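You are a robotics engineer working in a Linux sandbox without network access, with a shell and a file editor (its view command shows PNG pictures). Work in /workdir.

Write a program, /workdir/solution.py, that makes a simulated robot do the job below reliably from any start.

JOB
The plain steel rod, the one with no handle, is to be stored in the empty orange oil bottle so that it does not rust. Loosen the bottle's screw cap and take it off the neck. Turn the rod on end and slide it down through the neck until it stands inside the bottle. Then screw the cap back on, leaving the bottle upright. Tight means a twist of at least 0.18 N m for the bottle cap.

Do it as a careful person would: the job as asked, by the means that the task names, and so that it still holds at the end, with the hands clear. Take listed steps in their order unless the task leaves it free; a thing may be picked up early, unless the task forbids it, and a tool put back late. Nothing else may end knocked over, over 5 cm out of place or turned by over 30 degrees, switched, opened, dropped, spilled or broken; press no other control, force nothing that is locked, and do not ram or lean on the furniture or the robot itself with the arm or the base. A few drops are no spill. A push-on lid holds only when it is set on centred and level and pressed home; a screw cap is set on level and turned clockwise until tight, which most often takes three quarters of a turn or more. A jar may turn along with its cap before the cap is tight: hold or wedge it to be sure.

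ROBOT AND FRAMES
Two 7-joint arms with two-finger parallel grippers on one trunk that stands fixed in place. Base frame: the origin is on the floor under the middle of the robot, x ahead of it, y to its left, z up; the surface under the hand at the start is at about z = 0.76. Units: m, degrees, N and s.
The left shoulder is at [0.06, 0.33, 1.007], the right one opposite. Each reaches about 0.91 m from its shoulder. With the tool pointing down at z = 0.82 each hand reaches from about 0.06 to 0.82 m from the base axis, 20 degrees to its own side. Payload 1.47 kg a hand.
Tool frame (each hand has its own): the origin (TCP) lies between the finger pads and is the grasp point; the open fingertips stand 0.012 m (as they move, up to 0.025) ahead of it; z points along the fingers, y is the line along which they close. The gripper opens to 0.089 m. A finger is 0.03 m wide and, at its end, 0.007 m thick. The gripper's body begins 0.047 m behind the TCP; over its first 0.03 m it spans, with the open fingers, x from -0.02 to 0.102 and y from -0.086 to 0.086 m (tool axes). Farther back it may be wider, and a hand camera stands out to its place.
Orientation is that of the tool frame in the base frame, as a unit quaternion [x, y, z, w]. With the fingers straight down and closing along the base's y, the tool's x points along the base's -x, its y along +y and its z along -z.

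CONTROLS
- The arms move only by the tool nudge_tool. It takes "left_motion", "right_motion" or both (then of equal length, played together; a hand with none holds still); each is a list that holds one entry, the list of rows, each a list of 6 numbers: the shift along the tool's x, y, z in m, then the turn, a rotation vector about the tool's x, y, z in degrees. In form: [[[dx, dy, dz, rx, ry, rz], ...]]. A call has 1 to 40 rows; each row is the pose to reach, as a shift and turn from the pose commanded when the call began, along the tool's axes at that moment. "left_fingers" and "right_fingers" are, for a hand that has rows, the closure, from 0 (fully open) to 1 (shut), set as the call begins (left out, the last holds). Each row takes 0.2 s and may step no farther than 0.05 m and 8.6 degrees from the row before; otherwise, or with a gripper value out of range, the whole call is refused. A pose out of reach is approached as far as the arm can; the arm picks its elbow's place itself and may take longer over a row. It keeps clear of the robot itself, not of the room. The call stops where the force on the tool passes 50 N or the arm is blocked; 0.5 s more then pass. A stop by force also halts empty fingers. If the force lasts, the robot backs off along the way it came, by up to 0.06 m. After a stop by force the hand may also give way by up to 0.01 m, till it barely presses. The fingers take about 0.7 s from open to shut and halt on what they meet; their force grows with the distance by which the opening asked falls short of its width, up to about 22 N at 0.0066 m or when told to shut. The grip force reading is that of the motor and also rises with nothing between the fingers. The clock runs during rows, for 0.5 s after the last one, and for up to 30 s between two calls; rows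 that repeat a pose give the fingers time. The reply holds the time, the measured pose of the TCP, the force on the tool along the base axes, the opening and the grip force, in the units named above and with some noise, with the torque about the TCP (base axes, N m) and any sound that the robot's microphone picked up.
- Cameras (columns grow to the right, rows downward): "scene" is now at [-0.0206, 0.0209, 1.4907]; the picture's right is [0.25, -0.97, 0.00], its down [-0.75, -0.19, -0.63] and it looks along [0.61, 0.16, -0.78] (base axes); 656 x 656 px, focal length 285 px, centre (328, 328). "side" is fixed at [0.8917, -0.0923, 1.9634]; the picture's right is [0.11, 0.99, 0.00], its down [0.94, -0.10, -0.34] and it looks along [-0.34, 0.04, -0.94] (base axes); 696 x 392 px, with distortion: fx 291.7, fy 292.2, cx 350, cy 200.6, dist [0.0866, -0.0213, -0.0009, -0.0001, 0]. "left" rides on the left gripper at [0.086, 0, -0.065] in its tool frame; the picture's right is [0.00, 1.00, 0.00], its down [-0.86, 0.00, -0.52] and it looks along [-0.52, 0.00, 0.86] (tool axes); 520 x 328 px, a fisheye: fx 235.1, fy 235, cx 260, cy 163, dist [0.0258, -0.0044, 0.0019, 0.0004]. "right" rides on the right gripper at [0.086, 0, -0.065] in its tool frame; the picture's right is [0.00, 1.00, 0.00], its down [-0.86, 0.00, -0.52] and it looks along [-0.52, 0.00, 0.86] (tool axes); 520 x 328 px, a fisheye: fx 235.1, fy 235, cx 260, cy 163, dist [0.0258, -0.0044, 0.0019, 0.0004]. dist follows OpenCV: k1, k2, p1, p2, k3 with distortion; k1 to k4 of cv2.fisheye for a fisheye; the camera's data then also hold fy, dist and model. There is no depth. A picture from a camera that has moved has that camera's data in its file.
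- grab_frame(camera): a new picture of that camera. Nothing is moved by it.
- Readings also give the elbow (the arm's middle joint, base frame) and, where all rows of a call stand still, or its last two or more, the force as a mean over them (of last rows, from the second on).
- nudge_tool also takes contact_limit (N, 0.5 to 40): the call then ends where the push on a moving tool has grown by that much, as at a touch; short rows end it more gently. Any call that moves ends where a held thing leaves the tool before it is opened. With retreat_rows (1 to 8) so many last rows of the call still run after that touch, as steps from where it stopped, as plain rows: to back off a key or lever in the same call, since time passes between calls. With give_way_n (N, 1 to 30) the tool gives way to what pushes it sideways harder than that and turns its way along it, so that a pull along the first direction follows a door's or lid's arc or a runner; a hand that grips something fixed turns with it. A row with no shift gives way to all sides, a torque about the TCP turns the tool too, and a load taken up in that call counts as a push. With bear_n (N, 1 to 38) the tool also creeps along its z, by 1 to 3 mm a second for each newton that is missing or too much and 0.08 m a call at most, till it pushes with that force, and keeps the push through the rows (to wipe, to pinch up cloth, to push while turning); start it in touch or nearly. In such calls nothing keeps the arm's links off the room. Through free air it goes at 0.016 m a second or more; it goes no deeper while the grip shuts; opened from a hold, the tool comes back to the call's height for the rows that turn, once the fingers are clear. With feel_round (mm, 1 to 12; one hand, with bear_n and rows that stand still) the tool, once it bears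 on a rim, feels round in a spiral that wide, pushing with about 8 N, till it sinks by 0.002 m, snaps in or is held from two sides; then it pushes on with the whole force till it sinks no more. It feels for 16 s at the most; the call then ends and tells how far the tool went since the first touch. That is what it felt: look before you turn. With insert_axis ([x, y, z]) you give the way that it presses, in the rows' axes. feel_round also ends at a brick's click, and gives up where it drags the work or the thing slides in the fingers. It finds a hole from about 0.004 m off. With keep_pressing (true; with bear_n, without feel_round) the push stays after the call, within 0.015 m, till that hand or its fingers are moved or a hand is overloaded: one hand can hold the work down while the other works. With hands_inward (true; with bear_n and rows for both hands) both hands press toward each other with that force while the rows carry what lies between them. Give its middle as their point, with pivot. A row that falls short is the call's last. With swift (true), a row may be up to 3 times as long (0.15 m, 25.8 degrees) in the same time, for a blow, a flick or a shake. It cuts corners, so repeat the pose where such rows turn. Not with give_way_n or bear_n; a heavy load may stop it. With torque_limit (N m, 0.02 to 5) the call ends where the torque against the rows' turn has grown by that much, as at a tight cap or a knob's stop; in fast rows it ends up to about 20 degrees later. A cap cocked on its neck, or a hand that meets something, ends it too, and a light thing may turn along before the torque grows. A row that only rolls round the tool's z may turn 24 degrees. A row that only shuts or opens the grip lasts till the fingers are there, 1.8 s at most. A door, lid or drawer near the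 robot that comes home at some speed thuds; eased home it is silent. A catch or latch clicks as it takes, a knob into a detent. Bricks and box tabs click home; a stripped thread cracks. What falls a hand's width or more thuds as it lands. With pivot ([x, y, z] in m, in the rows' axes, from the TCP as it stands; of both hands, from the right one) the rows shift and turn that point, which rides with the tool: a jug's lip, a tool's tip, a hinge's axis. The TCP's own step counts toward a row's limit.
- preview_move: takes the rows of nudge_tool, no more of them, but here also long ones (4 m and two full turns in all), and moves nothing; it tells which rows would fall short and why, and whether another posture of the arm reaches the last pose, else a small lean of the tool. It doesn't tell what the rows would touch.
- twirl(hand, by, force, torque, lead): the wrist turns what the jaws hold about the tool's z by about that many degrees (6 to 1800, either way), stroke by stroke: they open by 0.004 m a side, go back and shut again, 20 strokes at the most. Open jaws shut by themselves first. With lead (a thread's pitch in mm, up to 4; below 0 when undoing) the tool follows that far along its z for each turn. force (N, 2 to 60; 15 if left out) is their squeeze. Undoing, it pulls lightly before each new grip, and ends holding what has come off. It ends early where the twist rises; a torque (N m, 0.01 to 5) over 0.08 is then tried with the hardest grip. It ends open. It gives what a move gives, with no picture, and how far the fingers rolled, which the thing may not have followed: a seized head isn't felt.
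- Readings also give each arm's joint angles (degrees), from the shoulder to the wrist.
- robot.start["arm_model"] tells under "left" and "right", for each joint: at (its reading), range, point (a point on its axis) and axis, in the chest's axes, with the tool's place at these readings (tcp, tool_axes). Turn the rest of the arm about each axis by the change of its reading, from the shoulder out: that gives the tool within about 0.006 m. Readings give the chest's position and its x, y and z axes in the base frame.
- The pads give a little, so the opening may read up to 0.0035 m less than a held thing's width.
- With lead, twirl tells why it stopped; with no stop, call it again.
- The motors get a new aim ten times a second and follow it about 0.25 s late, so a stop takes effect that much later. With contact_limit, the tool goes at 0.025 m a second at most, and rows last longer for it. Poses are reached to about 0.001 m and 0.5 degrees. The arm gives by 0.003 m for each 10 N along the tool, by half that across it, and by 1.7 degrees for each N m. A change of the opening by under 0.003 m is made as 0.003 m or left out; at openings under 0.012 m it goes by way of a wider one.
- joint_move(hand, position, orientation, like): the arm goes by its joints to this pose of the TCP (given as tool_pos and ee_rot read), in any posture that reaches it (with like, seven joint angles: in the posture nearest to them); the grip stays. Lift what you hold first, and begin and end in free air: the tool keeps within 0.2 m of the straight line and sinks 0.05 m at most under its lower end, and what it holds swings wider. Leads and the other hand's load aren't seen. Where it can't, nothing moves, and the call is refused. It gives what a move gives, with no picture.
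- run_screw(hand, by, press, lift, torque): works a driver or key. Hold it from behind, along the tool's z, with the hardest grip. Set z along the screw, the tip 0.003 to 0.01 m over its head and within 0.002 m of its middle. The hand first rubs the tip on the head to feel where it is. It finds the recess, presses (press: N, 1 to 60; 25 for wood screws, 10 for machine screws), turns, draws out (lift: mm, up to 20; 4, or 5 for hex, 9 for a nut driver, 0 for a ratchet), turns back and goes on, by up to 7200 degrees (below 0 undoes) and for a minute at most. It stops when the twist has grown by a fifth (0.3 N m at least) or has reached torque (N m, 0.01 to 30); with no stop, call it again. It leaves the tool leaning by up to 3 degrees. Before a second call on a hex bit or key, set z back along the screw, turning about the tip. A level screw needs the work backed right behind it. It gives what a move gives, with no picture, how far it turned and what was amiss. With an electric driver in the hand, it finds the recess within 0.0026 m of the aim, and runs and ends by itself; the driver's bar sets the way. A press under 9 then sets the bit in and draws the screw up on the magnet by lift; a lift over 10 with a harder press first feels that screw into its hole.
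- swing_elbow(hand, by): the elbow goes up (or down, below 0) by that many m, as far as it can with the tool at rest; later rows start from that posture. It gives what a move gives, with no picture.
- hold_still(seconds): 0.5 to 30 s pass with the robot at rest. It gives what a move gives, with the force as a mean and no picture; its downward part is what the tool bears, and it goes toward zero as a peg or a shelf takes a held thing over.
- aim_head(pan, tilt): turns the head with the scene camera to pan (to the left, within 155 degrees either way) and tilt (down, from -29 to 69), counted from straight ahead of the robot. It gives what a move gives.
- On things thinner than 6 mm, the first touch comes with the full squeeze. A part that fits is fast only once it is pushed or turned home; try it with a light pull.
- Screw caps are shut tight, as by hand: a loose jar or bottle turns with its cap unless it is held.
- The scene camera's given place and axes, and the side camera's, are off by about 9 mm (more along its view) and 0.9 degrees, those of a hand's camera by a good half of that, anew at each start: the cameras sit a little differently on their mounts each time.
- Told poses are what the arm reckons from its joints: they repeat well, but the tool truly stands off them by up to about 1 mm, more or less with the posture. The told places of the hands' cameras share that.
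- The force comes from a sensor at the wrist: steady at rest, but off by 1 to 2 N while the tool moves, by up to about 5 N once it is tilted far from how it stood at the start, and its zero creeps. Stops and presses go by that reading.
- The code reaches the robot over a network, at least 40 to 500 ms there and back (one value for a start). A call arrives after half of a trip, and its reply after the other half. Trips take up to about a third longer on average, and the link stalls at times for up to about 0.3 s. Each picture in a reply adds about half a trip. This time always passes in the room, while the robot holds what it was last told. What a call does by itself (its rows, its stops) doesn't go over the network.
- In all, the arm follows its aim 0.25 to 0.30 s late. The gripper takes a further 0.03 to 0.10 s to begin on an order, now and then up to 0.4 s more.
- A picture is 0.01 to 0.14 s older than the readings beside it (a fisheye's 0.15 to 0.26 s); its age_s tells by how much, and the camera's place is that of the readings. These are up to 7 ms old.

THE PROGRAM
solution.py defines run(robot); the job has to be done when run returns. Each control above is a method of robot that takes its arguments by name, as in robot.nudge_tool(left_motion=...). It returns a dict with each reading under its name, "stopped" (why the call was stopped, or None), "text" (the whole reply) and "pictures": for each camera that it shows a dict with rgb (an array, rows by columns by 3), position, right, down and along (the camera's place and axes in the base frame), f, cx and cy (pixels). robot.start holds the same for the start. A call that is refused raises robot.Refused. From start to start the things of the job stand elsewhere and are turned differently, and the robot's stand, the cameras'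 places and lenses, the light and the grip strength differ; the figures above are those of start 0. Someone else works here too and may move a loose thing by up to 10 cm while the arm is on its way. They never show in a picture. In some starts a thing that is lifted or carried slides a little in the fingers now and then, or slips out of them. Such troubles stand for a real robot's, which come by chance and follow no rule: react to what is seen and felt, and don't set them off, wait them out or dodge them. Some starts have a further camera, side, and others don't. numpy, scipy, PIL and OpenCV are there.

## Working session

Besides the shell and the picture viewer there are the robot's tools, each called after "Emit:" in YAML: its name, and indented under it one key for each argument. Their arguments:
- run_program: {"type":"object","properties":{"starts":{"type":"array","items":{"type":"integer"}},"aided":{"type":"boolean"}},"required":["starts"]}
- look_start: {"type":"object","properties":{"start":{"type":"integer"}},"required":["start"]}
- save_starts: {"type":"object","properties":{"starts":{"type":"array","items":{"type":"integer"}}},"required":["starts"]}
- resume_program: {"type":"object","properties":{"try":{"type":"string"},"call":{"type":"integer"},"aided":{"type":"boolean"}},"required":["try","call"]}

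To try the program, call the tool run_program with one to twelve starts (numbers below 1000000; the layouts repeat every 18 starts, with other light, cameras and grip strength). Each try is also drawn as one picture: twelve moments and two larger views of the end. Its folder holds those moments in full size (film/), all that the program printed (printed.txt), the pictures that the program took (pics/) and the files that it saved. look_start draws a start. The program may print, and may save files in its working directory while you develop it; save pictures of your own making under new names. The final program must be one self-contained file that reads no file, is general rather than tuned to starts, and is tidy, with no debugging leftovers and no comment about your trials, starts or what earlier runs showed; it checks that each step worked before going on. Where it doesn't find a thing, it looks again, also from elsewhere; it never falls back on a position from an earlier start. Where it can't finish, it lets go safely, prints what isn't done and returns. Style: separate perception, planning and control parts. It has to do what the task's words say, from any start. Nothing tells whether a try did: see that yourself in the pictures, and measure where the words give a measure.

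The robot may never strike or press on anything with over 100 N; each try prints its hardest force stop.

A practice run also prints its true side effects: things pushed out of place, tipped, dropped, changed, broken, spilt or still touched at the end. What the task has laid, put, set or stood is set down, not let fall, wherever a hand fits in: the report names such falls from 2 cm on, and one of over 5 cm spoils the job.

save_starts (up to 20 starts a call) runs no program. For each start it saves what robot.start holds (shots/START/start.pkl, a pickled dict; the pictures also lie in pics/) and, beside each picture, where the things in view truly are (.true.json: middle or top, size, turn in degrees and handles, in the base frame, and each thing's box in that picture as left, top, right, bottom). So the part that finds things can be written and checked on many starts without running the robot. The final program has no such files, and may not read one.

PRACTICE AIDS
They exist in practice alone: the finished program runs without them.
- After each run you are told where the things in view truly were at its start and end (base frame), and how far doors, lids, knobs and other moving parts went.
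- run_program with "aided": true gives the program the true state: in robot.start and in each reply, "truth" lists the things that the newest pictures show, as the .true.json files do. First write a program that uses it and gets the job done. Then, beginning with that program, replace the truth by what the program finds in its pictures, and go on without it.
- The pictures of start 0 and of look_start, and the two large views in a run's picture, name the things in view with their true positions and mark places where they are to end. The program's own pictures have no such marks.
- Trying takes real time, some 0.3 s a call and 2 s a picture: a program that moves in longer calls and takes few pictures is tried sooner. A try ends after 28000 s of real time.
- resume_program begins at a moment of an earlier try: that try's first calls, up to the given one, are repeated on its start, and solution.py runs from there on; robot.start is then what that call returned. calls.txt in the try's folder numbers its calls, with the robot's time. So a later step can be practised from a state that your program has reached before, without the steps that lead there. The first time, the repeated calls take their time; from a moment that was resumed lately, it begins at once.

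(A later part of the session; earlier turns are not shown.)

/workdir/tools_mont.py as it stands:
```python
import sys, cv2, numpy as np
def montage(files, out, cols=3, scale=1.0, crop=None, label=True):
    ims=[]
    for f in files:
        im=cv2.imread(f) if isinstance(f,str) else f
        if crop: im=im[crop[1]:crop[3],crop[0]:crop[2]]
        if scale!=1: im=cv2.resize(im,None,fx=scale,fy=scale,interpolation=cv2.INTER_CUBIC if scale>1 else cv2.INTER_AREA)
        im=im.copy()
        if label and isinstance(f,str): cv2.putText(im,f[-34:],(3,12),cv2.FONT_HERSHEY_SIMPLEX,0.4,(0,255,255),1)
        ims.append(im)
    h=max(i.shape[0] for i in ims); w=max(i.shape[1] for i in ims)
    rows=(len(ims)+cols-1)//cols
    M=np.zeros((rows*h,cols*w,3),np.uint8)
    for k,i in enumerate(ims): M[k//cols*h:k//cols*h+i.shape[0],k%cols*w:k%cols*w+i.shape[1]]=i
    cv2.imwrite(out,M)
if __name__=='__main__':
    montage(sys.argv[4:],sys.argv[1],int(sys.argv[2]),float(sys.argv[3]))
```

View /workdir/v/a.png

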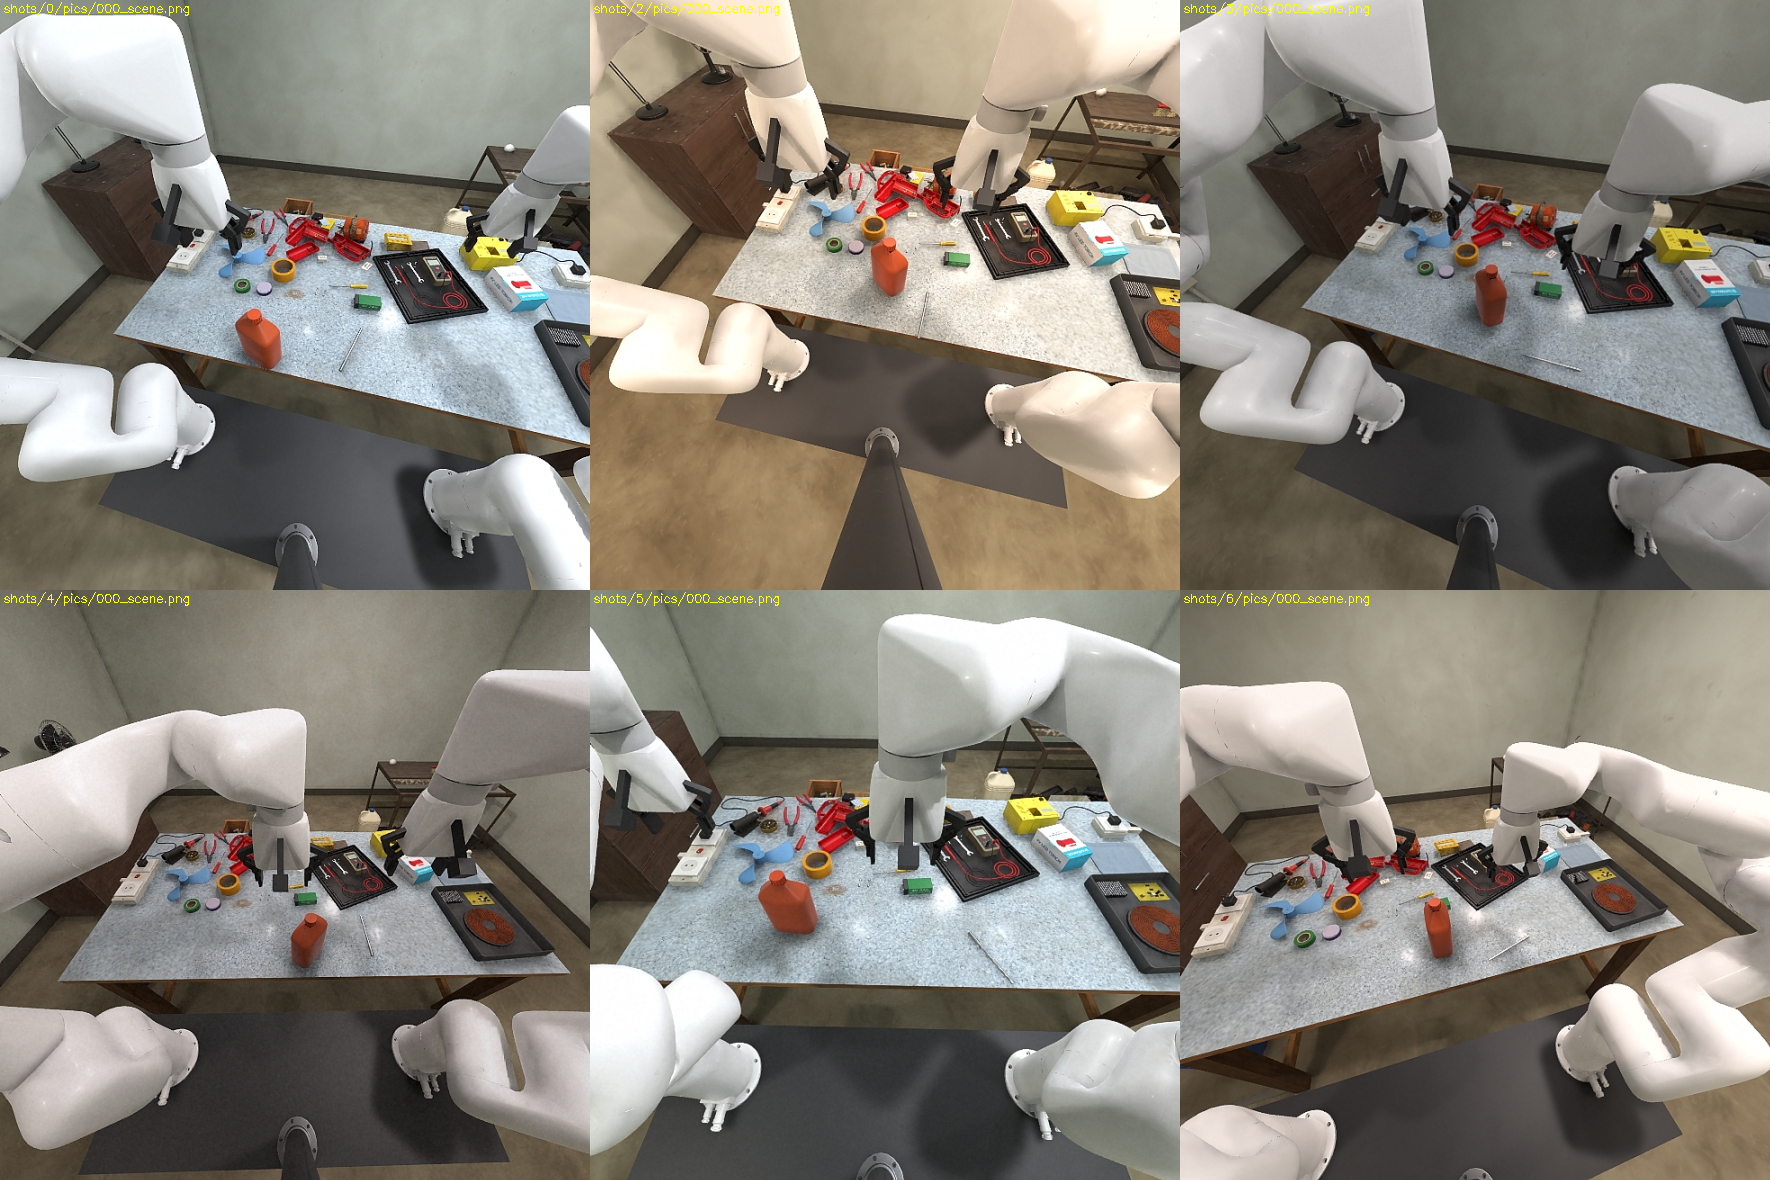

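View /workdir/v/b.png

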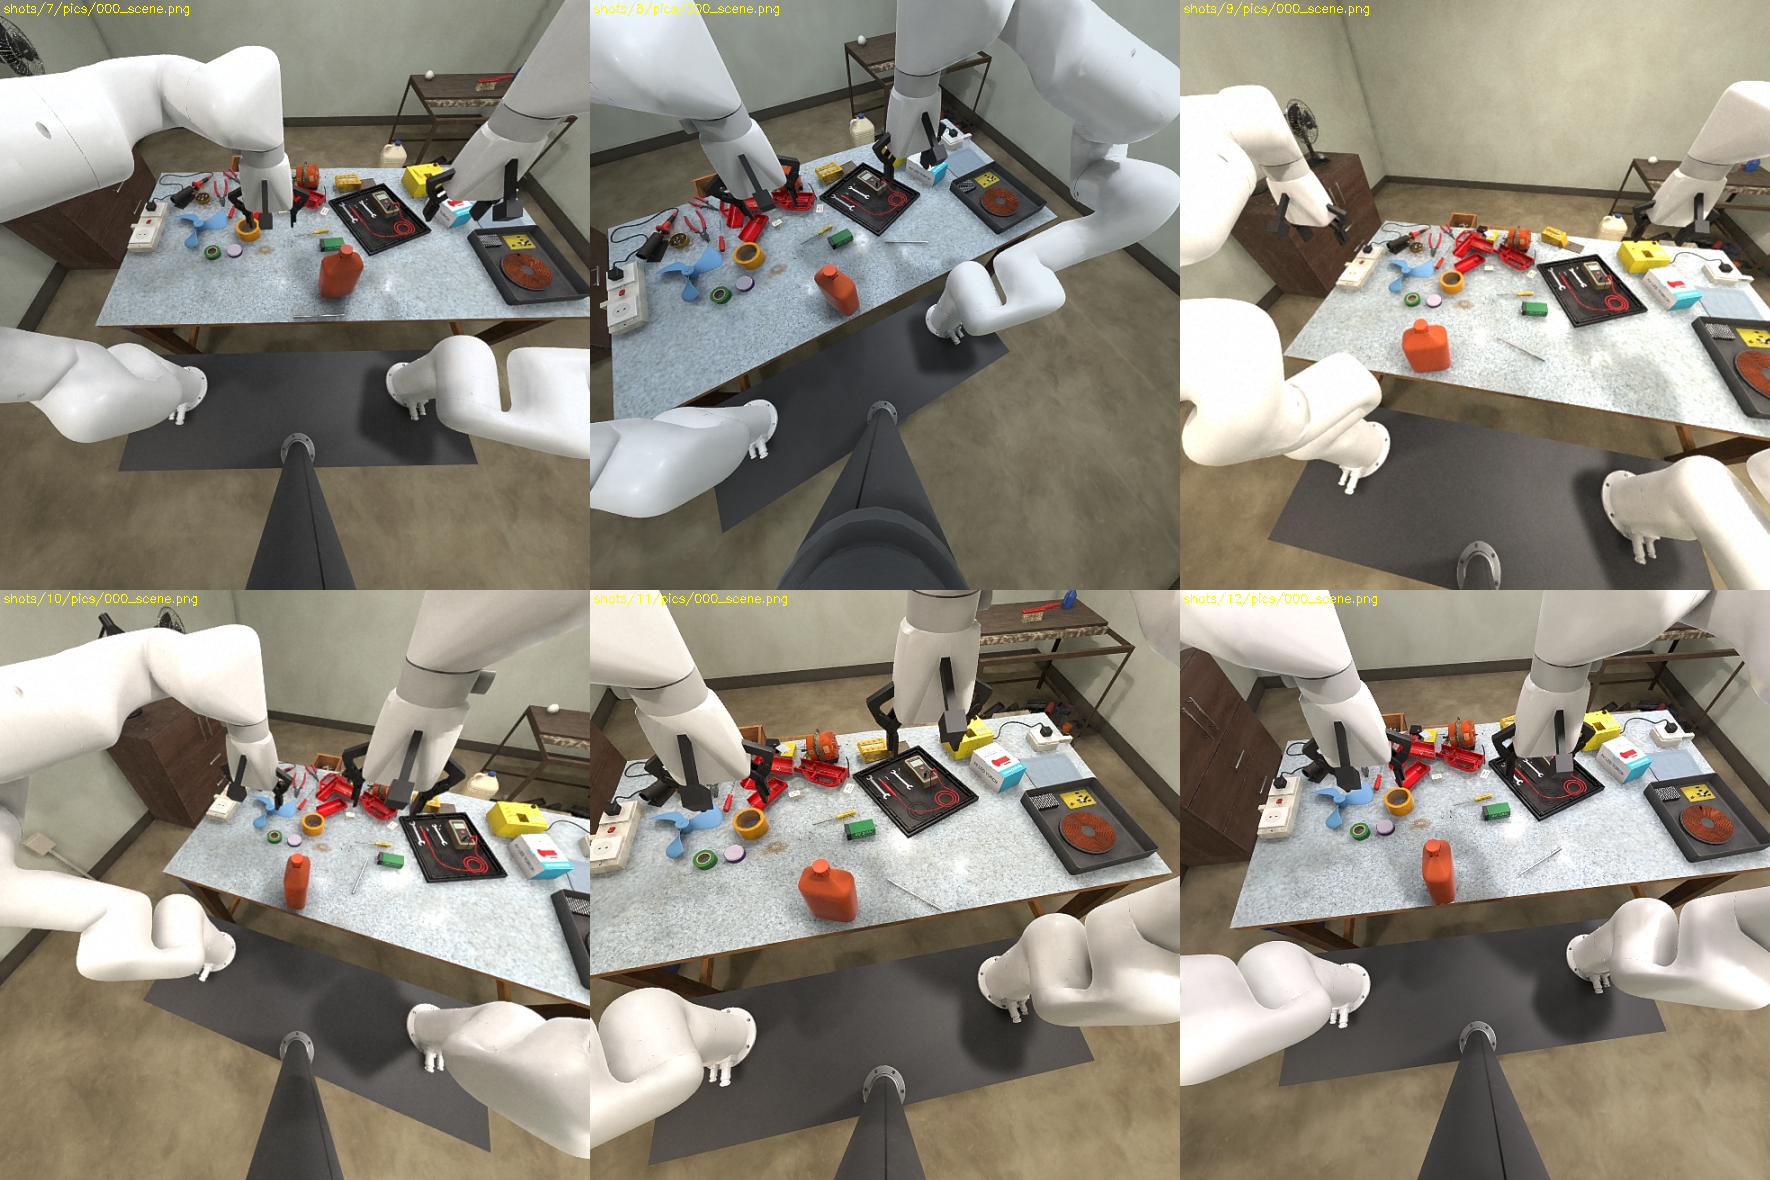

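```bash
mkdir -p /workdir/dev && cd /workdir
cat > dev/explib.py <<'E'
import numpy as np, cv2, pickle
from scipy.spatial.transform import Rotation as Rot
np.set_printoptions(precision=4, suppress=True, linewidth=160)
def frame(z, x):
    z=np.array(z,float); z/=np.linalg.norm(z); x=np.array(x,float); x=x-z*(x@z); x/=np.linalg.norm(x)
    return np.column_stack([x,np.cross(z,x),z])
def down(deg):
    a=np.radians(deg); return frame([0,0,-1],[np.cos(a),np.sin(a),0])
def level(deg,pitch=0):
    a=np.radians(deg); p=np.radians(pitch); return frame([np.cos(a)*np.cos(p),np.sin(a)*np.cos(p),-np.sin(p)],[0,0,1])
class X:
    def __init__(s,robot):
        s.r=robot; s.last=dict(robot.start); s.truth={}; s.note(robot.start); s.n=0
    def note(s,rep):
        s.last.update(rep)
        for t in rep.get('truth',[]) or []: s.truth[t['name']]=t
        return rep
    def pose(s,h): return np.array(s.last[h+'_tool_pos']), Rot.from_quat(s.last[h+'_ee_rot']).as_matrix()
    def show(s,h,tag=''):
        L=s.last; print(tag,'t',L['t'],h,L[h+'_tool_pos'],L[h+'_ee_rot'],'F',L[h+'_contact_force'],'T',L[h+'_ft_torque'],'w',L[h+'_width'],'g',L[h+'_grip_force'],'q',L[h+'_joint angles'],'STOP',L['stopped'])
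    def move(s,h,p=None,R=None,step=0.04,ang=7,hold=0,f=None,**kw):
        p0,R0=s.pose(h)
        p=p0 if p is None else np.array(p,float); R=R0 if R is None else R
        d=R0.T@(p-p0); rv=Rot.from_matrix(R0.T@R).as_rotvec(degrees=True)
        n=max(1,int(np.ceil(max(np.linalg.norm(d)/step,np.linalg.norm(rv)/ang))))
        if n+hold>40:
            k=(40-hold)/n
            s.move(h,p0+(p-p0)*k*0.95,R0@Rot.from_rotvec(rv*k*0.95,degrees=True).as_matrix(),step,ang,0,f,**kw)
            if s.last['stopped']: return s.last
            return s.move(h,p,R,step,ang,hold,f,**kw)
        rows=[list(map(float,np.r_[d,rv]*min(1,(i+1)/n))) for i in range(n+hold)]
        a={h+'_motion':[rows]}
        if f is not None: a[h+'_fingers']=float(f)
        return s.note(s.r.nudge_tool(**a,**kw))
    def grip(s,h,f,n=1,**kw):
        return s.note(s.r.nudge_tool(**{h+'_motion':[[[0,0,0,0,0,0]]*n],h+'_fingers':float(f)},**kw))
    def jm(s,h,p,R,like=None):
        kw={} if like is None else {'like':list(map(float,like))}
        return s.note(s.r.joint_move(hand=h,position=list(map(float,p)),orientation=list(map(float,Rot.from_matrix(R).as_quat())),**kw))
    def snap(s,c):
        rep=s.note(s.r.grab_frame(camera=c)); return rep['pictures'][c]
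E
cat > dev/e1.py <<'E'
def run(robot):
    x=X(robot)
    print(robot.start['truth'][:3])
    b=np.array(x.truth['bottle cap']['centre']); rod=x.truth['steel rod']
    r=x.move('left',[b[0],b[1],1.10],down(180)); print(r.keys(), r['pictures'].keys()); print(r['text'])
    x.snap('left')
    x.move('left',[b[0],b[1],1.03]); x.show('left'); x.snap('left')
    x.move('left',[b[0],b[1],0.985]); x.show('left'); r=x.note(robot.grab_frame(camera='left')); print(r['text'])
    x.move('left',[b[0],b[1]+0.2,1.15])
    # fingertip height against opening
    x.move('right',[0.42,-0.3,0.83],down(180)); x.show('right')
    for f in [0,0.25,0.45,0.6,0.75,0.88,1.0]:
        x.grip('right',f); x.move('right',[0.42,-0.3,0.795],hold=3); x.show('right','pre %.2f'%f)
        r=x.move('right',[0.42,-0.3,0.76],step=0.002,contact_limit=4); x.show('right','touch')
        x.note(robot.hold_still(seconds=0.5)); x.show('right','still')
        x.move('right',[0.42,-0.3,0.80])
        x.snap('right')
    print(r['text'])
    c=np.array(rod['centre'])
    x.grip('right',0.5)
    x.move('right',[c[0],c[1],0.95],down(180+rod['yaw'])); x.snap('right')
    x.move('right',[c[0],c[1],0.85]); x.snap('right')
    x.move('right',[c[0],c[1],0.80]); x.snap('right')
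    x.move('right',[c[0],c[1],1.0])
    r=x.jm('right',[b[0]+0.05,b[1]-0.2,0.9],level(110)); print(r['text']); x.snap('right'); x.snap('scene'); x.snap('side')
E
cat dev/explib.py dev/e1.py > solution.py
```

```text
(no output)
```

Emit:
run_program:
  starts: [0]
  aided: true

```text
start 0: the program ran to its end; ended at 70 s after 62 calls; force stops 0; side effects: none; picture: runs/002_start0/film.png
truly, at the start (base frame, m): oil bottle middle [0.308, 0.209, 0.865], turned -113.0 degrees; steel rod middle [0.388, -0.064, 0.765], turned -17.0 degrees; bottle orange top [0.308, 0.209, 0.764], turned -113.0 degrees; tool stand middle [0.956, -0.249, 0.786], turned 90.0 degrees; bottle cap middle [0.308, 0.209, 0.964], turned -113.0 degrees; black meter lead middle [0.649, -0.316, 0.773]; red meter lead middle [0.67, -0.385, 0.773]; hob lid middle [0.742, -0.314, 0.77], turned 113.0 degrees; black probe middle [0.757, -0.247, 0.771], turned 24.0 degrees; red probe middle [0.757, -0.22, 0.771], turned 24.0 degrees; green battery middle [0.58, -0.099, 0.775], turned 95.0 degrees; multimeter middle [0.802, -0.352, 0.783], turned -72.0 degrees; small spanner middle [0.788, -0.279, 0.767], turned -155.0 degrees; large spanner middle [0.764, -0.19, 0.769], turned -158.0 degrees; carton flap middle [0.753, -0.611, 0.829], turned to -0.0 degrees (shut 0.0, open 150.0); yellow screwdriver middle [0.65, -0.024, 0.767], turned 102.0 degrees
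truly, at the end (base frame, m): oil bottle middle [0.308, 0.209, 0.865], turned -113.0 degrees; steel rod middle [0.388, -0.064, 0.765], turned -17.0 degrees; tool stand middle [0.956, -0.249, 0.786], turned 90.0 degrees; bottle cap middle [0.308, 0.209, 0.964], turned -113.0 degrees; green battery middle [0.58, -0.099, 0.775], turned 95.0 degrees; glass fuse middle [0.6, 0.058, 0.763], turned 175.0 degrees; glass fuse middle [0.6, 0.088, 0.763], turned 175.0 degrees; yellow screwdriver middle [0.65, -0.024, 0.767], turned 102.0 degrees; spirit pad tin middle [0.562, 0.285, 0.769], turned 90.0 degrees; tape roll middle [0.66, 0.235, 0.783], turned 90.0 degrees; insulating tape middle [0.555, 0.37, 0.769], turned 90.0 degrees; fan capacitor middle [0.78, 0.09, 0.769], turned 102.0 degrees
truly, parts that move: carton flap turns from 0 (shut) to 150 (open) degrees: -0 at the start, -0 to -0 on the way, -0 at the end
2, 0.1] T [-0.04, -0.01, 0.0] w 0.0109 g 0.0 q [94.1, -41.9, -93.6, 146.3, -60.5, 50.0, -132.1] STOP None
pre 1.00 t 54.3 right [0.4199, -0.3004, 0.795] [0.0, 1.0, 0.0, 0.0] F [-0.1, 0.1, 0.0] T [-0.02, -0.02, 0.0] w 0.0 g 17.8 q [92.1, -42.0, -90.9, 146.4, -58.9, 51.3, -133.0] STOP None
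touch t 56.5 right [0.4203, -0.3003, 0.7844] [0.0, 1.0, 0.0, 0.0] F [0.2, 0.2, 0.0] T [-0.04, 0.03, 0.0] w 0.0 g 17.9 q [94.2, -41.8, -93.9, 146.3, -60.5, 49.7, -132.2] STOP stopped in row 8 (right hand): the force on the tool changed by as much as was asked; the commanded pose now lies on the row's line, as far along as the tool got
still t 57.6 right [0.4203, -0.3002, 0.7844] [0.0, 1.0, 0.0, 0.0] F [0.2, 0.0, 0.2] T [-0.02, 0.02, 0.0] w 0.0 g 18.1 q [94.2, -41.8, -93.9, 146.3, -60.5, 49.7, -132.2] STOP None
t: 56.5
left_tool_pos: [0.308, 0.4084, 1.1501]
left_ee_rot: [0.0, 1.0, 0.0, 0.0]
left_contact_force: [0.3, 0.1, -0.4]
left_ft_torque: [-0.01, 0.06, 0.01]
left_width: 0.0887
left_grip_force: 0.0
left_joint angles: [48.0, -53.1, -30.8, 117.8, -25.6, 109.1, -160.6]
left_elbow: [-0.059, 0.5021, 1.2189]
right_tool_pos: [0.4203, -0.3003, 0.7844]
right_ee_rot: [0.0, 1.0, 0.0, 0.0]
right_contact_force: [0.2, 0.2, 0.0]
right_ft_torque: [-0.04, 0.03, 0.0]
right_width: 0.0
right_grip_force: 17.9
right_joint angles: [94.2, -41.8, -93.9, 146.3, -60.5, 49.7, -132.2]
right_elbow: [0.1271, -0.523, 1.2228]
right joints allow a turn about the tool's z of: [340.0, -50.0]
chest position: [0.0001, 0.0001, 1.0069]
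chest axes: [[1.0, 0.0, 0.0], [0.0, 1.0, 0.0], [0.0, 0.0, 1.0]]
head pan, tilt: [14.4, 51.1]
stopped in row 8 (right hand): the force on the tool changed by as much as was asked; the commanded pose now lies on the row's line, as far along as the tool got
t: 69.1
left_tool_pos: [0.3081, 0.4084, 1.1501]
left_ee_rot: [0.0, 1.0, 0.0, 0.0]
left_contact_force: [0.2, 0.3, -0.1]
left_ft_torque: [-0.04, 0.04, 0.01]
left_width: 0.0887
left_grip_force: 0.1
left_joint angles: [48.0, -53.1, -30.8, 117.8, -25.6, 109.1, -160.6]
left_elbow: [-0.059, 0.5021, 1.2189]
right_tool_pos: [0.3584, 0.0091, 0.9]
right_ee_rot: [-0.405, -0.58, -0.405, 0.58]
right_contact_force: [0.8, 0.9, 0.0]
right_ft_torque: [0.0, -0.01, 0.15]
right_width: 0.0443
right_grip_force: 0.1
right_joint angles: [120.3, -81.7, -104.4, 140.5, 19.6, 33.1, -119.5]
right_elbow: [0.251, -0.5561, 1.036]
chest position: [0.0001, 0.0001, 1.0069]
chest axes: [[1.0, 0.0, 0.0], [0.0, 1.0, 0.0], [0.0, 0.0, 1.0]]
head pan, tilt: [14.4, 51.1]
```

```bash
cd /workdir && R=runs/002_start0; ls $R $R/pics | head -70; cut -c1-150 $R/printed.txt | grep -E "^(pre|touch|still|dict)" ; head -5 $R/calls.txt | cut -c1-250
```

```text
runs/002_start0:
calls.txt
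film
film.png
pics
printed.txt
solution.py

runs/002_start0/pics:
000_left.json
000_left.png
000_right.json
000_right.png
000_scene.json
000_scene.png
000_side.json
000_side.png
002_left.json
002_left.png
004_left.json
004_left.png
006_left.json
006_left.png
016_right.json
016_right.png
023_right.json
023_right.png
031_right.json
031_right.png
038_right.json
038_right.png
045_right.json
045_right.png
052_right.json
052_right.png
059_right.json
059_right.png
063_right.json
063_right.png
065_right.json
065_right.png
067_right.json
067_right.png
071_right.json
071_right.png
072_scene.json
072_scene.png
073_side.json
073_side.png
dict_keys(['stopped', 'text', 't', 'left_tool_pos', 'left_ee_rot', 'left_contact_force', 'left_ft_torque', 'left_width', 'left_grip_force', 'left_join
pre 0.00 t 10.8 right [0.4199, -0.3002, 0.7951] [0.0, 1.0, 0.0, 0.001] F [0.1, 0.2, 0.1] T [-0.03, 0.02, 0.0] w 0.0887 g 0.1 q [92.1, -43.2, -90.6, 14
touch t 14.1 right [0.4199, -0.3002, 0.7724] [0.0, 1.0, 0.0, 0.001] F [0.0, 0.2, 0.1] T [-0.03, 0.0, 0.0] w 0.0887 g 0.0 q [96.4, -43.1, -97.0, 146.2,
still t 15.2 right [0.4199, -0.3002, 0.7724] [0.0, 1.0, 0.0, 0.001] F [-0.1, 0.0, 0.0] T [0.0, -0.02, 0.0] w 0.0887 g 0.1 q [96.4, -43.1, -97.0, 146.2
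pre 0.25 t 19.2 right [0.4203, -0.3, 0.7952] [0.0, 1.0, 0.0, 0.001] F [0.0, 0.1, -0.1] T [-0.02, 0.0, 0.0] w 0.0667 g 0.1 q [92.2, -42.8, -90.8, 146.2
touch t 21.8 right [0.4203, -0.3, 0.7796] [0.0, 1.0, 0.0, 0.001] F [0.0, 0.0, 0.7] T [-0.02, -0.03, 0.0] w 0.0667 g 0.2 q [95.2, -42.6, -95.1, 146.2, 
still t 23.0 right [0.4202, -0.2998, 0.7795] [0.0, 1.0, 0.0, 0.001] F [0.1, 0.2, 0.6] T [-0.02, 0.01, 0.01] w 0.0667 g 0.7 q [95.2, -42.7, -95.1, 146.
pre 0.45 t 26.6 right [0.4201, -0.2999, 0.7944] [0.0, 1.0, 0.0, 0.001] F [0.3, -0.4, 0.0] T [0.07, 0.03, -0.01] w 0.0487 g 0.0 q [92.4, -42.5, -91.0, 
touch t 28.9 right [0.4204, -0.2997, 0.7831] [0.0, 1.0, 0.0, 0.001] F [0.0, 0.2, 0.2] T [-0.03, -0.01, 0.0] w 0.0487 g 0.2 q [94.5, -42.4, -94.1, 146.
still t 30.1 right [0.4202, -0.2996, 0.7831] [0.0, 1.0, 0.0, 0.001] F [-0.1, 0.2, 0.4] T [-0.03, -0.03, 0.01] w 0.0487 g 0.1 q [94.5, -42.4, -94.1, 14
pre 0.60 t 33.6 right [0.4197, -0.2997, 0.7955] [0.0, 1.0, 0.0, 0.001] F [0.1, 0.1, 0.2] T [-0.01, 0.0, 0.0] w 0.036 g 0.1 q [92.1, -42.4, -90.7, 146.
touch t 35.8 right [0.42, -0.2997, 0.7848] [0.0, 1.0, 0.0, 0.001] F [0.1, 0.0, 0.2] T [0.0, 0.01, 0.01] w 0.036 g 0.1 q [94.2, -42.2, -93.7, 146.3, -6
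still t 36.9 right [0.4202, -0.3007, 0.7848] [0.0, 1.0, 0.0, 0.001] F [0.1, 0.2, 0.2] T [-0.05, 0.02, 0.0] w 0.036 g 0.0 q [94.1, -42.2, -93.7, 146.3,
pre 0.75 t 40.6 right [0.42, -0.3, 0.7956] [0.0, 1.0, 0.0, 0.001] F [0.2, 0.2, 0.1] T [-0.04, 0.03, 0.0] w 0.022 g 0.0 q [92.1, -42.2, -90.7, 146.3, -
touch t 42.7 right [0.4203, -0.2998, 0.7855] [0.0, 1.0, 0.0, 0.001] F [0.0, -0.2, 0.3] T [0.03, -0.02, 0.0] w 0.022 g 0.1 q [94.1, -42.1, -93.6, 146.3
still t 43.8 right [0.4202, -0.2998, 0.7855] [0.0, 1.0, 0.0, 0.001] F [-0.1, 0.0, 0.1] T [0.0, -0.02, 0.0] w 0.022 g 0.1 q [94.1, -42.1, -93.6, 146.3,
pre 0.88 t 47.4 right [0.42, -0.3004, 0.795] [0.0, 1.0, 0.0, 0.001] F [0.2, 0.1, 0.1] T [-0.02, 0.03, 0.0] w 0.0109 g 0.0 q [92.1, -42.1, -90.8, 146.3
touch t 49.5 right [0.4203, -0.3002, 0.7853] [0.0, 1.0, 0.0, 0.0] F [0.2, 0.0, 0.1] T [0.0, 0.02, 0.0] w 0.0109 g 0.0 q [94.1, -41.9, -93.6, 146.3, -6
still t 50.6 right [0.4203, -0.3002, 0.7853] [0.0, 1.0, 0.0, 0.001] F [0.0, 0.2, 0.1] T [-0.04, -0.01, 0.0] w 0.0109 g 0.0 q [94.1, -41.9, -93.6, 146.
pre 1.00 t 54.3 right [0.4199, -0.3004, 0.795] [0.0, 1.0, 0.0, 0.0] F [-0.1, 0.1, 0.0] T [-0.02, -0.02, 0.0] w 0.0 g 17.8 q [92.1, -42.0, -90.9, 146.4
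touch t 56.5 right [0.4203, -0.3003, 0.7844] [0.0, 1.0, 0.0, 0.0] F [0.2, 0.2, 0.0] T [-0.04, 0.03, 0.0] w 0.0 g 17.9 q [94.2, -41.8, -93.9, 146.3, -6
still t 57.6 right [0.4203, -0.3002, 0.7844] [0.0, 1.0, 0.0, 0.0] F [0.2, 0.0, 0.2] T [-0.02, 0.02, 0.0] w 0.0 g 18.1 q [94.2, -41.8, -93.9, 146.3, -6
1 1.2 s nudge_tool
2 1.4 s grab_frame
3 2.6 s nudge_tool
4 2.7 s grab_frame
5 3.8 s nudge_tool
```

```bash
cd /workdir && P=runs/002_start0/pics; python3 tools_mont.py v/a.png 3 1.2 $P/00{2,4,6}_left.png $P/0{38,52,63,65,67,71}_right.png; python3 tools_mont.py v/b.png 2 1.2 $P/072_scene.png $P/073_side.png
```

```text
(no output)
```

View /workdir/v/a.png

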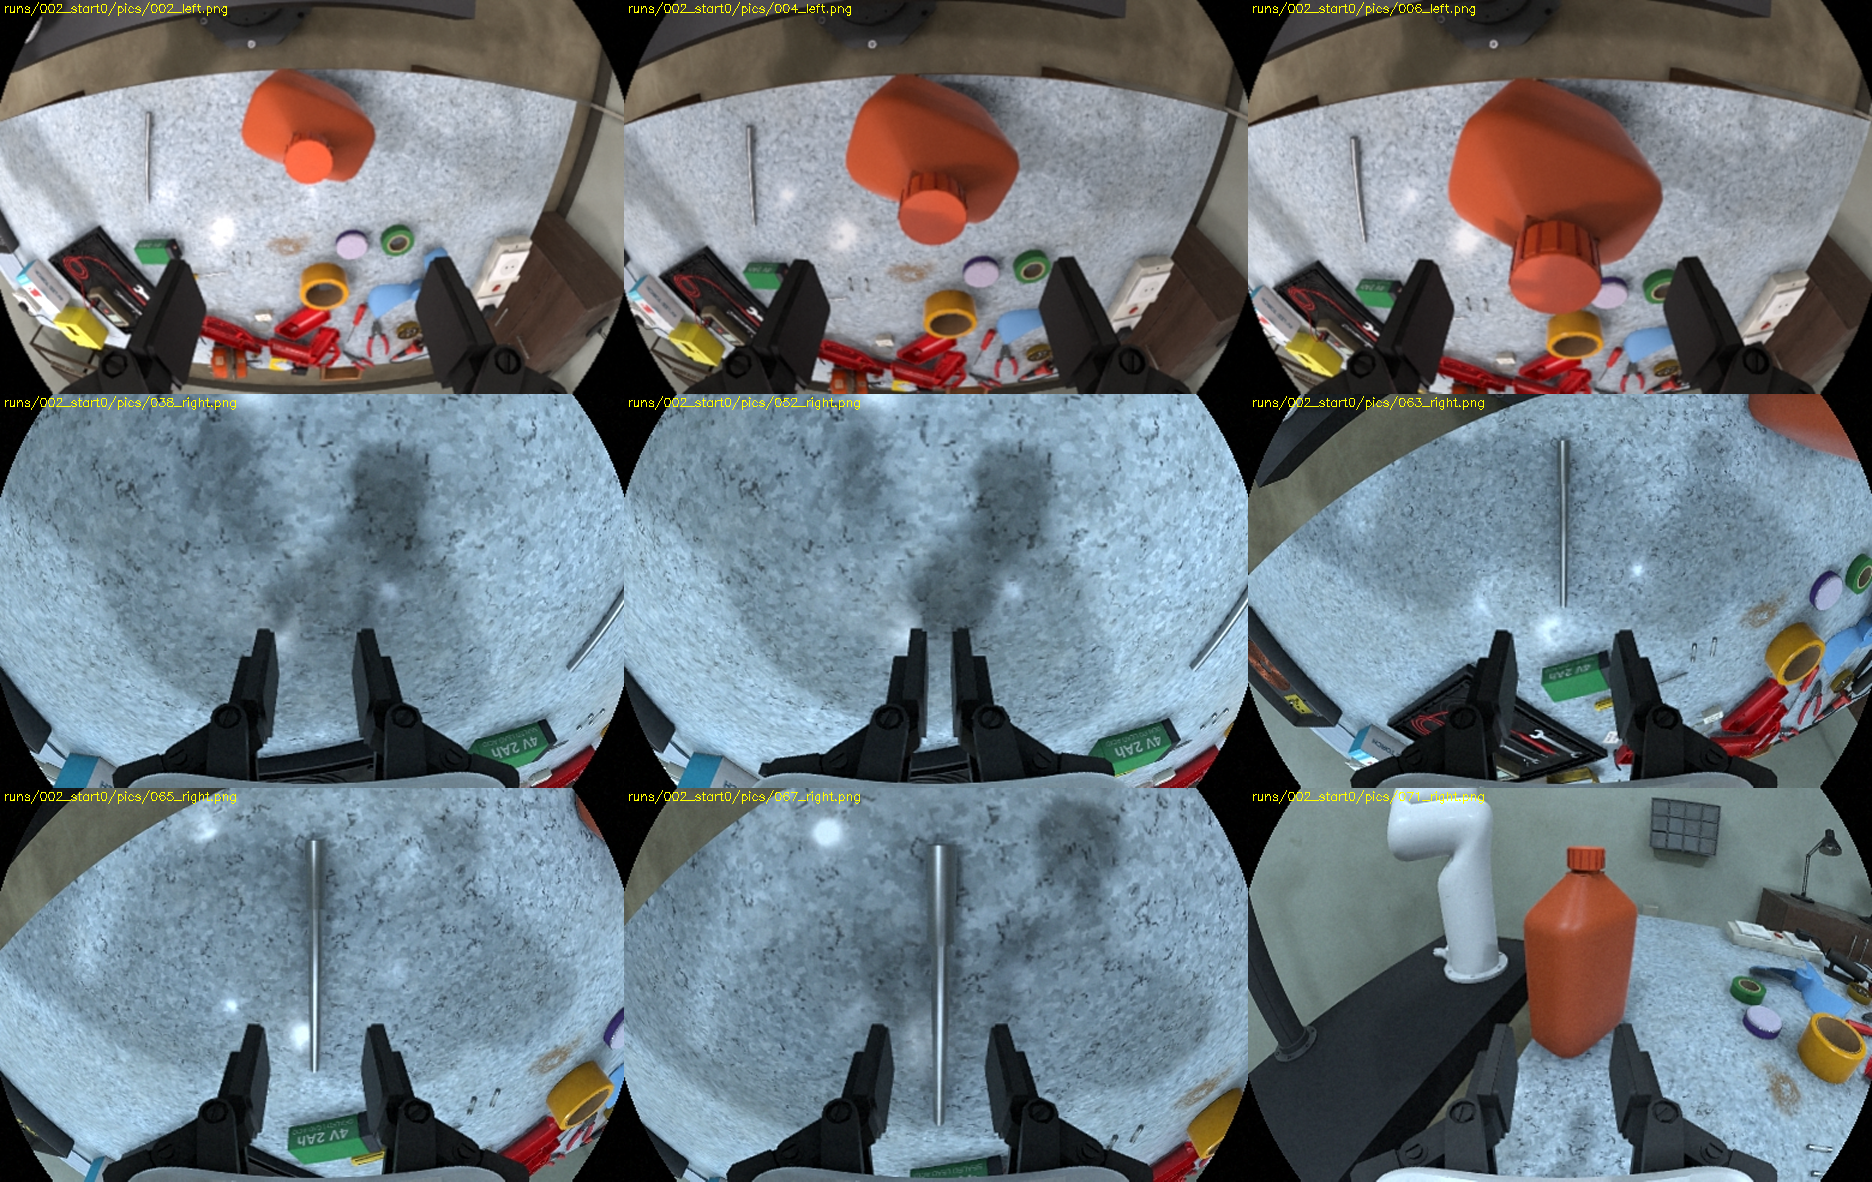

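View /workdir/v/b.png

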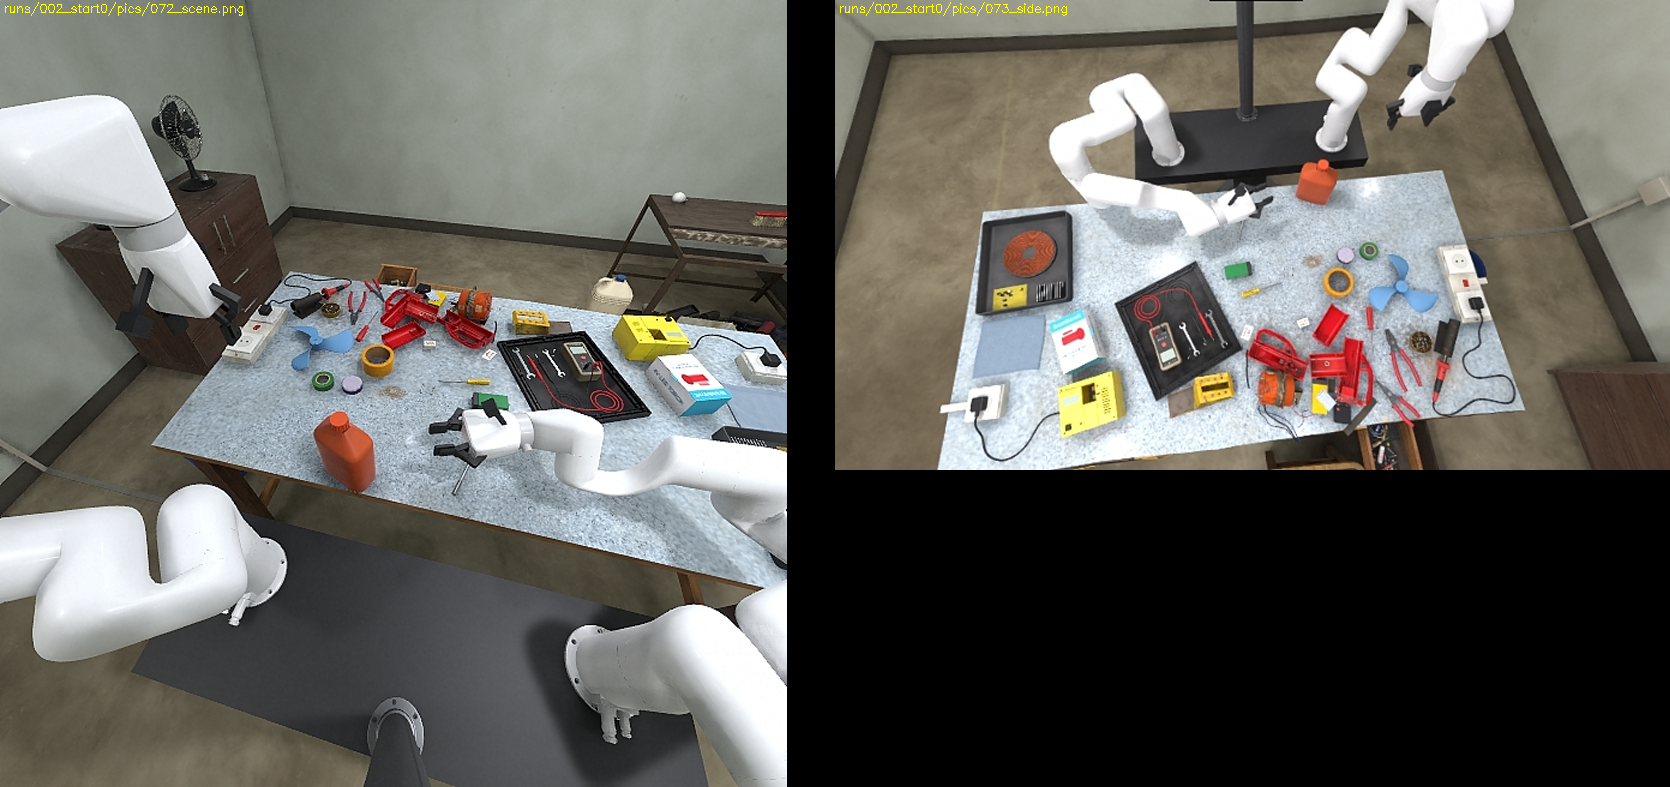

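```bash
cd /workdir
cat > dev/e2.py <<'E'
def run(robot):
    x=X(robot)
    b=np.array(x.truth['bottle cap']['centre']); rod=x.truth['steel rod']; yaw=x.truth['oil bottle']['yaw']%180
    u=np.array([np.cos(np.radians(yaw)),np.sin(np.radians(yaw)),0]); Z=np.array([0,0,1.])
    g=np.array([b[0],b[1],0.885])-u*0.04
    x.jm('right',g-u*0.12,level(yaw)); x.show('right'); x.snap('right')
    x.move('right',g-u*0.05); x.snap('right')
    x.move('right',g,contact_limit=3); x.show('right'); x.snap('right')
    x.grip('right',0.12);x.show('right')
    x.grip('right',1.0);x.show('right'); x.snap('right'); x.snap('scene')
    x.move('left',[b[0],b[1],1.05],down(180),f=0.35); x.snap('left'); print(x.last['text'])
    x.move('left',[b[0],b[1],0.981],contact_limit=3); x.show('left'); x.snap('left')
    r=x.note(robot.twirl(hand='left',by=-720,lead=-3,force=20,torque=1.0)); print(r['text']); print({k:v for k,v in r.items() if k not in x.r.start})
    x.snap('left'); x.snap('right'); print(x.truth['bottle cap'],x.truth['oil bottle'])
E
cat dev/explib.py dev/e2.py > solution.py
```

```text
(no output)
```

Emit:
run_program:
  starts: [0]
  aided: true

```text
start 0: the program ran to its end; ended at 29 s after 17 calls; force stops 0; side effects: bottle orange is still touched; bottle orange/cap is still touched; picture: runs/003_start0/film.png
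truly, at the start (base frame, m): oil bottle middle [0.308, 0.209, 0.865], turned -113.0 degrees; steel rod middle [0.388, -0.064, 0.765], turned -17.0 degrees; bottle orange top [0.308, 0.209, 0.764], turned -113.0 degrees; tool stand middle [0.956, -0.249, 0.786], turned 90.0 degrees; bottle cap middle [0.308, 0.209, 0.964], turned -113.0 degrees; black meter lead middle [0.649, -0.316, 0.773]; red meter lead middle [0.67, -0.385, 0.773]; hob lid middle [0.742, -0.314, 0.77], turned 113.0 degrees; black probe middle [0.757, -0.247, 0.771], turned 24.0 degrees; red probe middle [0.757, -0.22, 0.771], turned 24.0 degrees; green battery middle [0.58, -0.099, 0.775], turned 95.0 degrees; multimeter middle [0.802, -0.352, 0.783], turned -72.0 degrees; small spanner middle [0.788, -0.279, 0.767], turned -155.0 degrees; large spanner middle [0.764, -0.19, 0.769], turned -158.0 degrees; carton flap middle [0.753, -0.611, 0.829], turned to -0.0 degrees (shut 0.0, open 150.0); yellow screwdriver middle [0.65, -0.024, 0.767], turned 102.0 degrees
truly, at the end (base frame, m): oil bottle middle [0.308, 0.209, 0.865], turned -113.0 degrees; steel rod middle [0.388, -0.064, 0.765], turned -17.0 degrees; tool stand middle [0.956, -0.249, 0.786], turned 90.0 degrees; bottle cap middle [0.308, 0.209, 0.972], turned 174.0 degrees; spirit pad tin middle [0.562, 0.285, 0.769], turned 90.0 degrees; glass fuse middle [0.6, 0.088, 0.763], turned 175.0 degrees; insulating tape middle [0.555, 0.37, 0.769], turned 90.0 degrees; glass fuse middle [0.6, 0.058, 0.763], turned 175.0 degrees; tape roll middle [0.66, 0.235, 0.783], turned 90.0 degrees; green battery middle [0.58, -0.099, 0.775], turned 95.0 degrees; yellow screwdriver middle [0.65, -0.024, 0.767], turned 102.0 degrees
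truly, parts that move: carton flap turns from 0 (shut) to 150 (open) degrees: -0 at the start, -0 to -0 on the way, -0 at the end
 t 5.1 right [0.2452, 0.0623, 0.8845] [0.59, 0.39, 0.59, -0.39] F [0.5, 1.3, 0.3] T [-0.03, 0.01, 0.0] w 0.0887 g 0.1 q [-14.3, 99.4, 56.8, 162.2, -34.4, -83.9, -89.3] STOP None
 t 9.3 right [0.2925, 0.1722, 0.8848] [0.59, 0.39, 0.59, -0.39] F [-0.1, 1.0, -0.3] T [0.05, -0.03, -0.07] w 0.0887 g 0.1 q [-3.1, 102.1, 69.9, 141.1, -24.0, -73.7, -87.0] STOP None
 t 10.7 right [0.2924, 0.1719, 0.8847] [0.59, 0.39, 0.59, -0.39] F [-0.1, 0.7, -0.3] T [0.06, -0.03, -0.05] w 0.0781 g 0.0 q [-3.1, 102.0, 69.9, 141.2, -24.0, -73.8, -87.0] STOP None
 t 12.2 right [0.2924, 0.1718, 0.8847] [0.59, 0.39, 0.59, -0.39] F [0.3, 0.5, 0.2] T [-0.01, 0.02, 0.0] w 0.0735 g 21.8 q [-3.1, 102.1, 69.9, 141.2, -24.0, -73.8, -87.0] STOP None
taken
 t 18.0 left [0.3078, 0.2089, 0.9815] [0.0, 1.0, 0.0, -0.001] F [-0.2, -0.1, -0.2] T [0.0, -0.02, 0.01] w 0.058 g 0.1 q [55.7, -44.3, -23.7, 148.3, -16.9, 74.3, -137.0] STOP None
t: 28.7
left_tool_pos: [0.3069, 0.2089, 0.99]
left_ee_rot: [0.422, 0.907, 0.002, 0.0]
left_contact_force: [-0.2, 0.2, -0.5]
left_ft_torque: [-0.03, -0.03, 0.0]
left_width: 0.0341
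left_grip_force: 20.4
left_joint angles: [-21.1, -51.9, 35.3, 146.1, 27.1, 81.0, 128.1]
left_elbow: [-0.1201, 0.2279, 1.2221]
right_tool_pos: [0.2924, 0.1719, 0.8847]
right_ee_rot: [0.59, 0.39, 0.59, -0.39]
right_contact_force: [0.7, 1.1, 0.0]
right_ft_torque: [0.02, -0.03, 0.06]
right_width: 0.0735
right_grip_force: 22.2
right_joint angles: [-3.1, 102.0, 69.9, 141.2, -23.9, -73.8, -87.0]
right_elbow: [0.3452, -0.296, 0.928]
chest position: [0.0001, 0.0001, 1.0069]
chest axes: [[1.0, 0.0, 0.0], [0.0, 1.0, 0.0], [0.0, 0.0, 1.0]]
head pan, tilt: [14.4, 51.1]
fingers rolled: -310.0
strokes: 2
stopped: it has come off its thread and is still held
{'fingers rolled': -310.0, 'strokes': 2}
{'name': 'bottle cap', 'centre': [0.308, 0.209, 0.973], 'size': [0.035, 0.035, 0.02], 'yaw': 174.0, 'tilt': 0, 'foot_top_z': [0.963, 0.982]} {'name': 'oil bottle', 'centre': [0.308, 0.209, 0.865], 'size': [0.124, 0.075, 0.211], 'yaw': -113.0, 'tilt': 0, 'foot_top_z': [0.76, 0.971]}
```

```bash
cd /workdir && P=runs/003_start0/pics; ls $P | grep png | tr '\n' ' '; cat runs/003_start0/calls.txt | tr '\n' ';'; python3 tools_mont.py v/a.png 3 1.1 $(ls $P/*_{left,right}.png | grep -v /000_ | sort) 
```

```text
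000_left.png 000_right.png 000_scene.png 000_side.png 003_right.png 005_right.png 007_right.png 011_right.png 012_scene.png 014_left.png 017_left.png 020_left.png 021_right.png 1 5.1 s joint_move;2 5.3 s grab_frame;3 6.4 s nudge_tool;4 6.5 s grab_frame;5 9.3 s nudge_tool;6 9.5 s grab_frame;7 10.7 s nudge_tool;8 12.2 s nudge_tool;9 12.4 s grab_frame;10 12.6 s grab_frame;11 14.4 s nudge_tool;12 14.5 s grab_frame;13 18.0 s nudge_tool;14 18.3 s grab_frame;15 28.7 s twirl;16 28.8 s grab_frame;17 29.1 s grab_frame;
```

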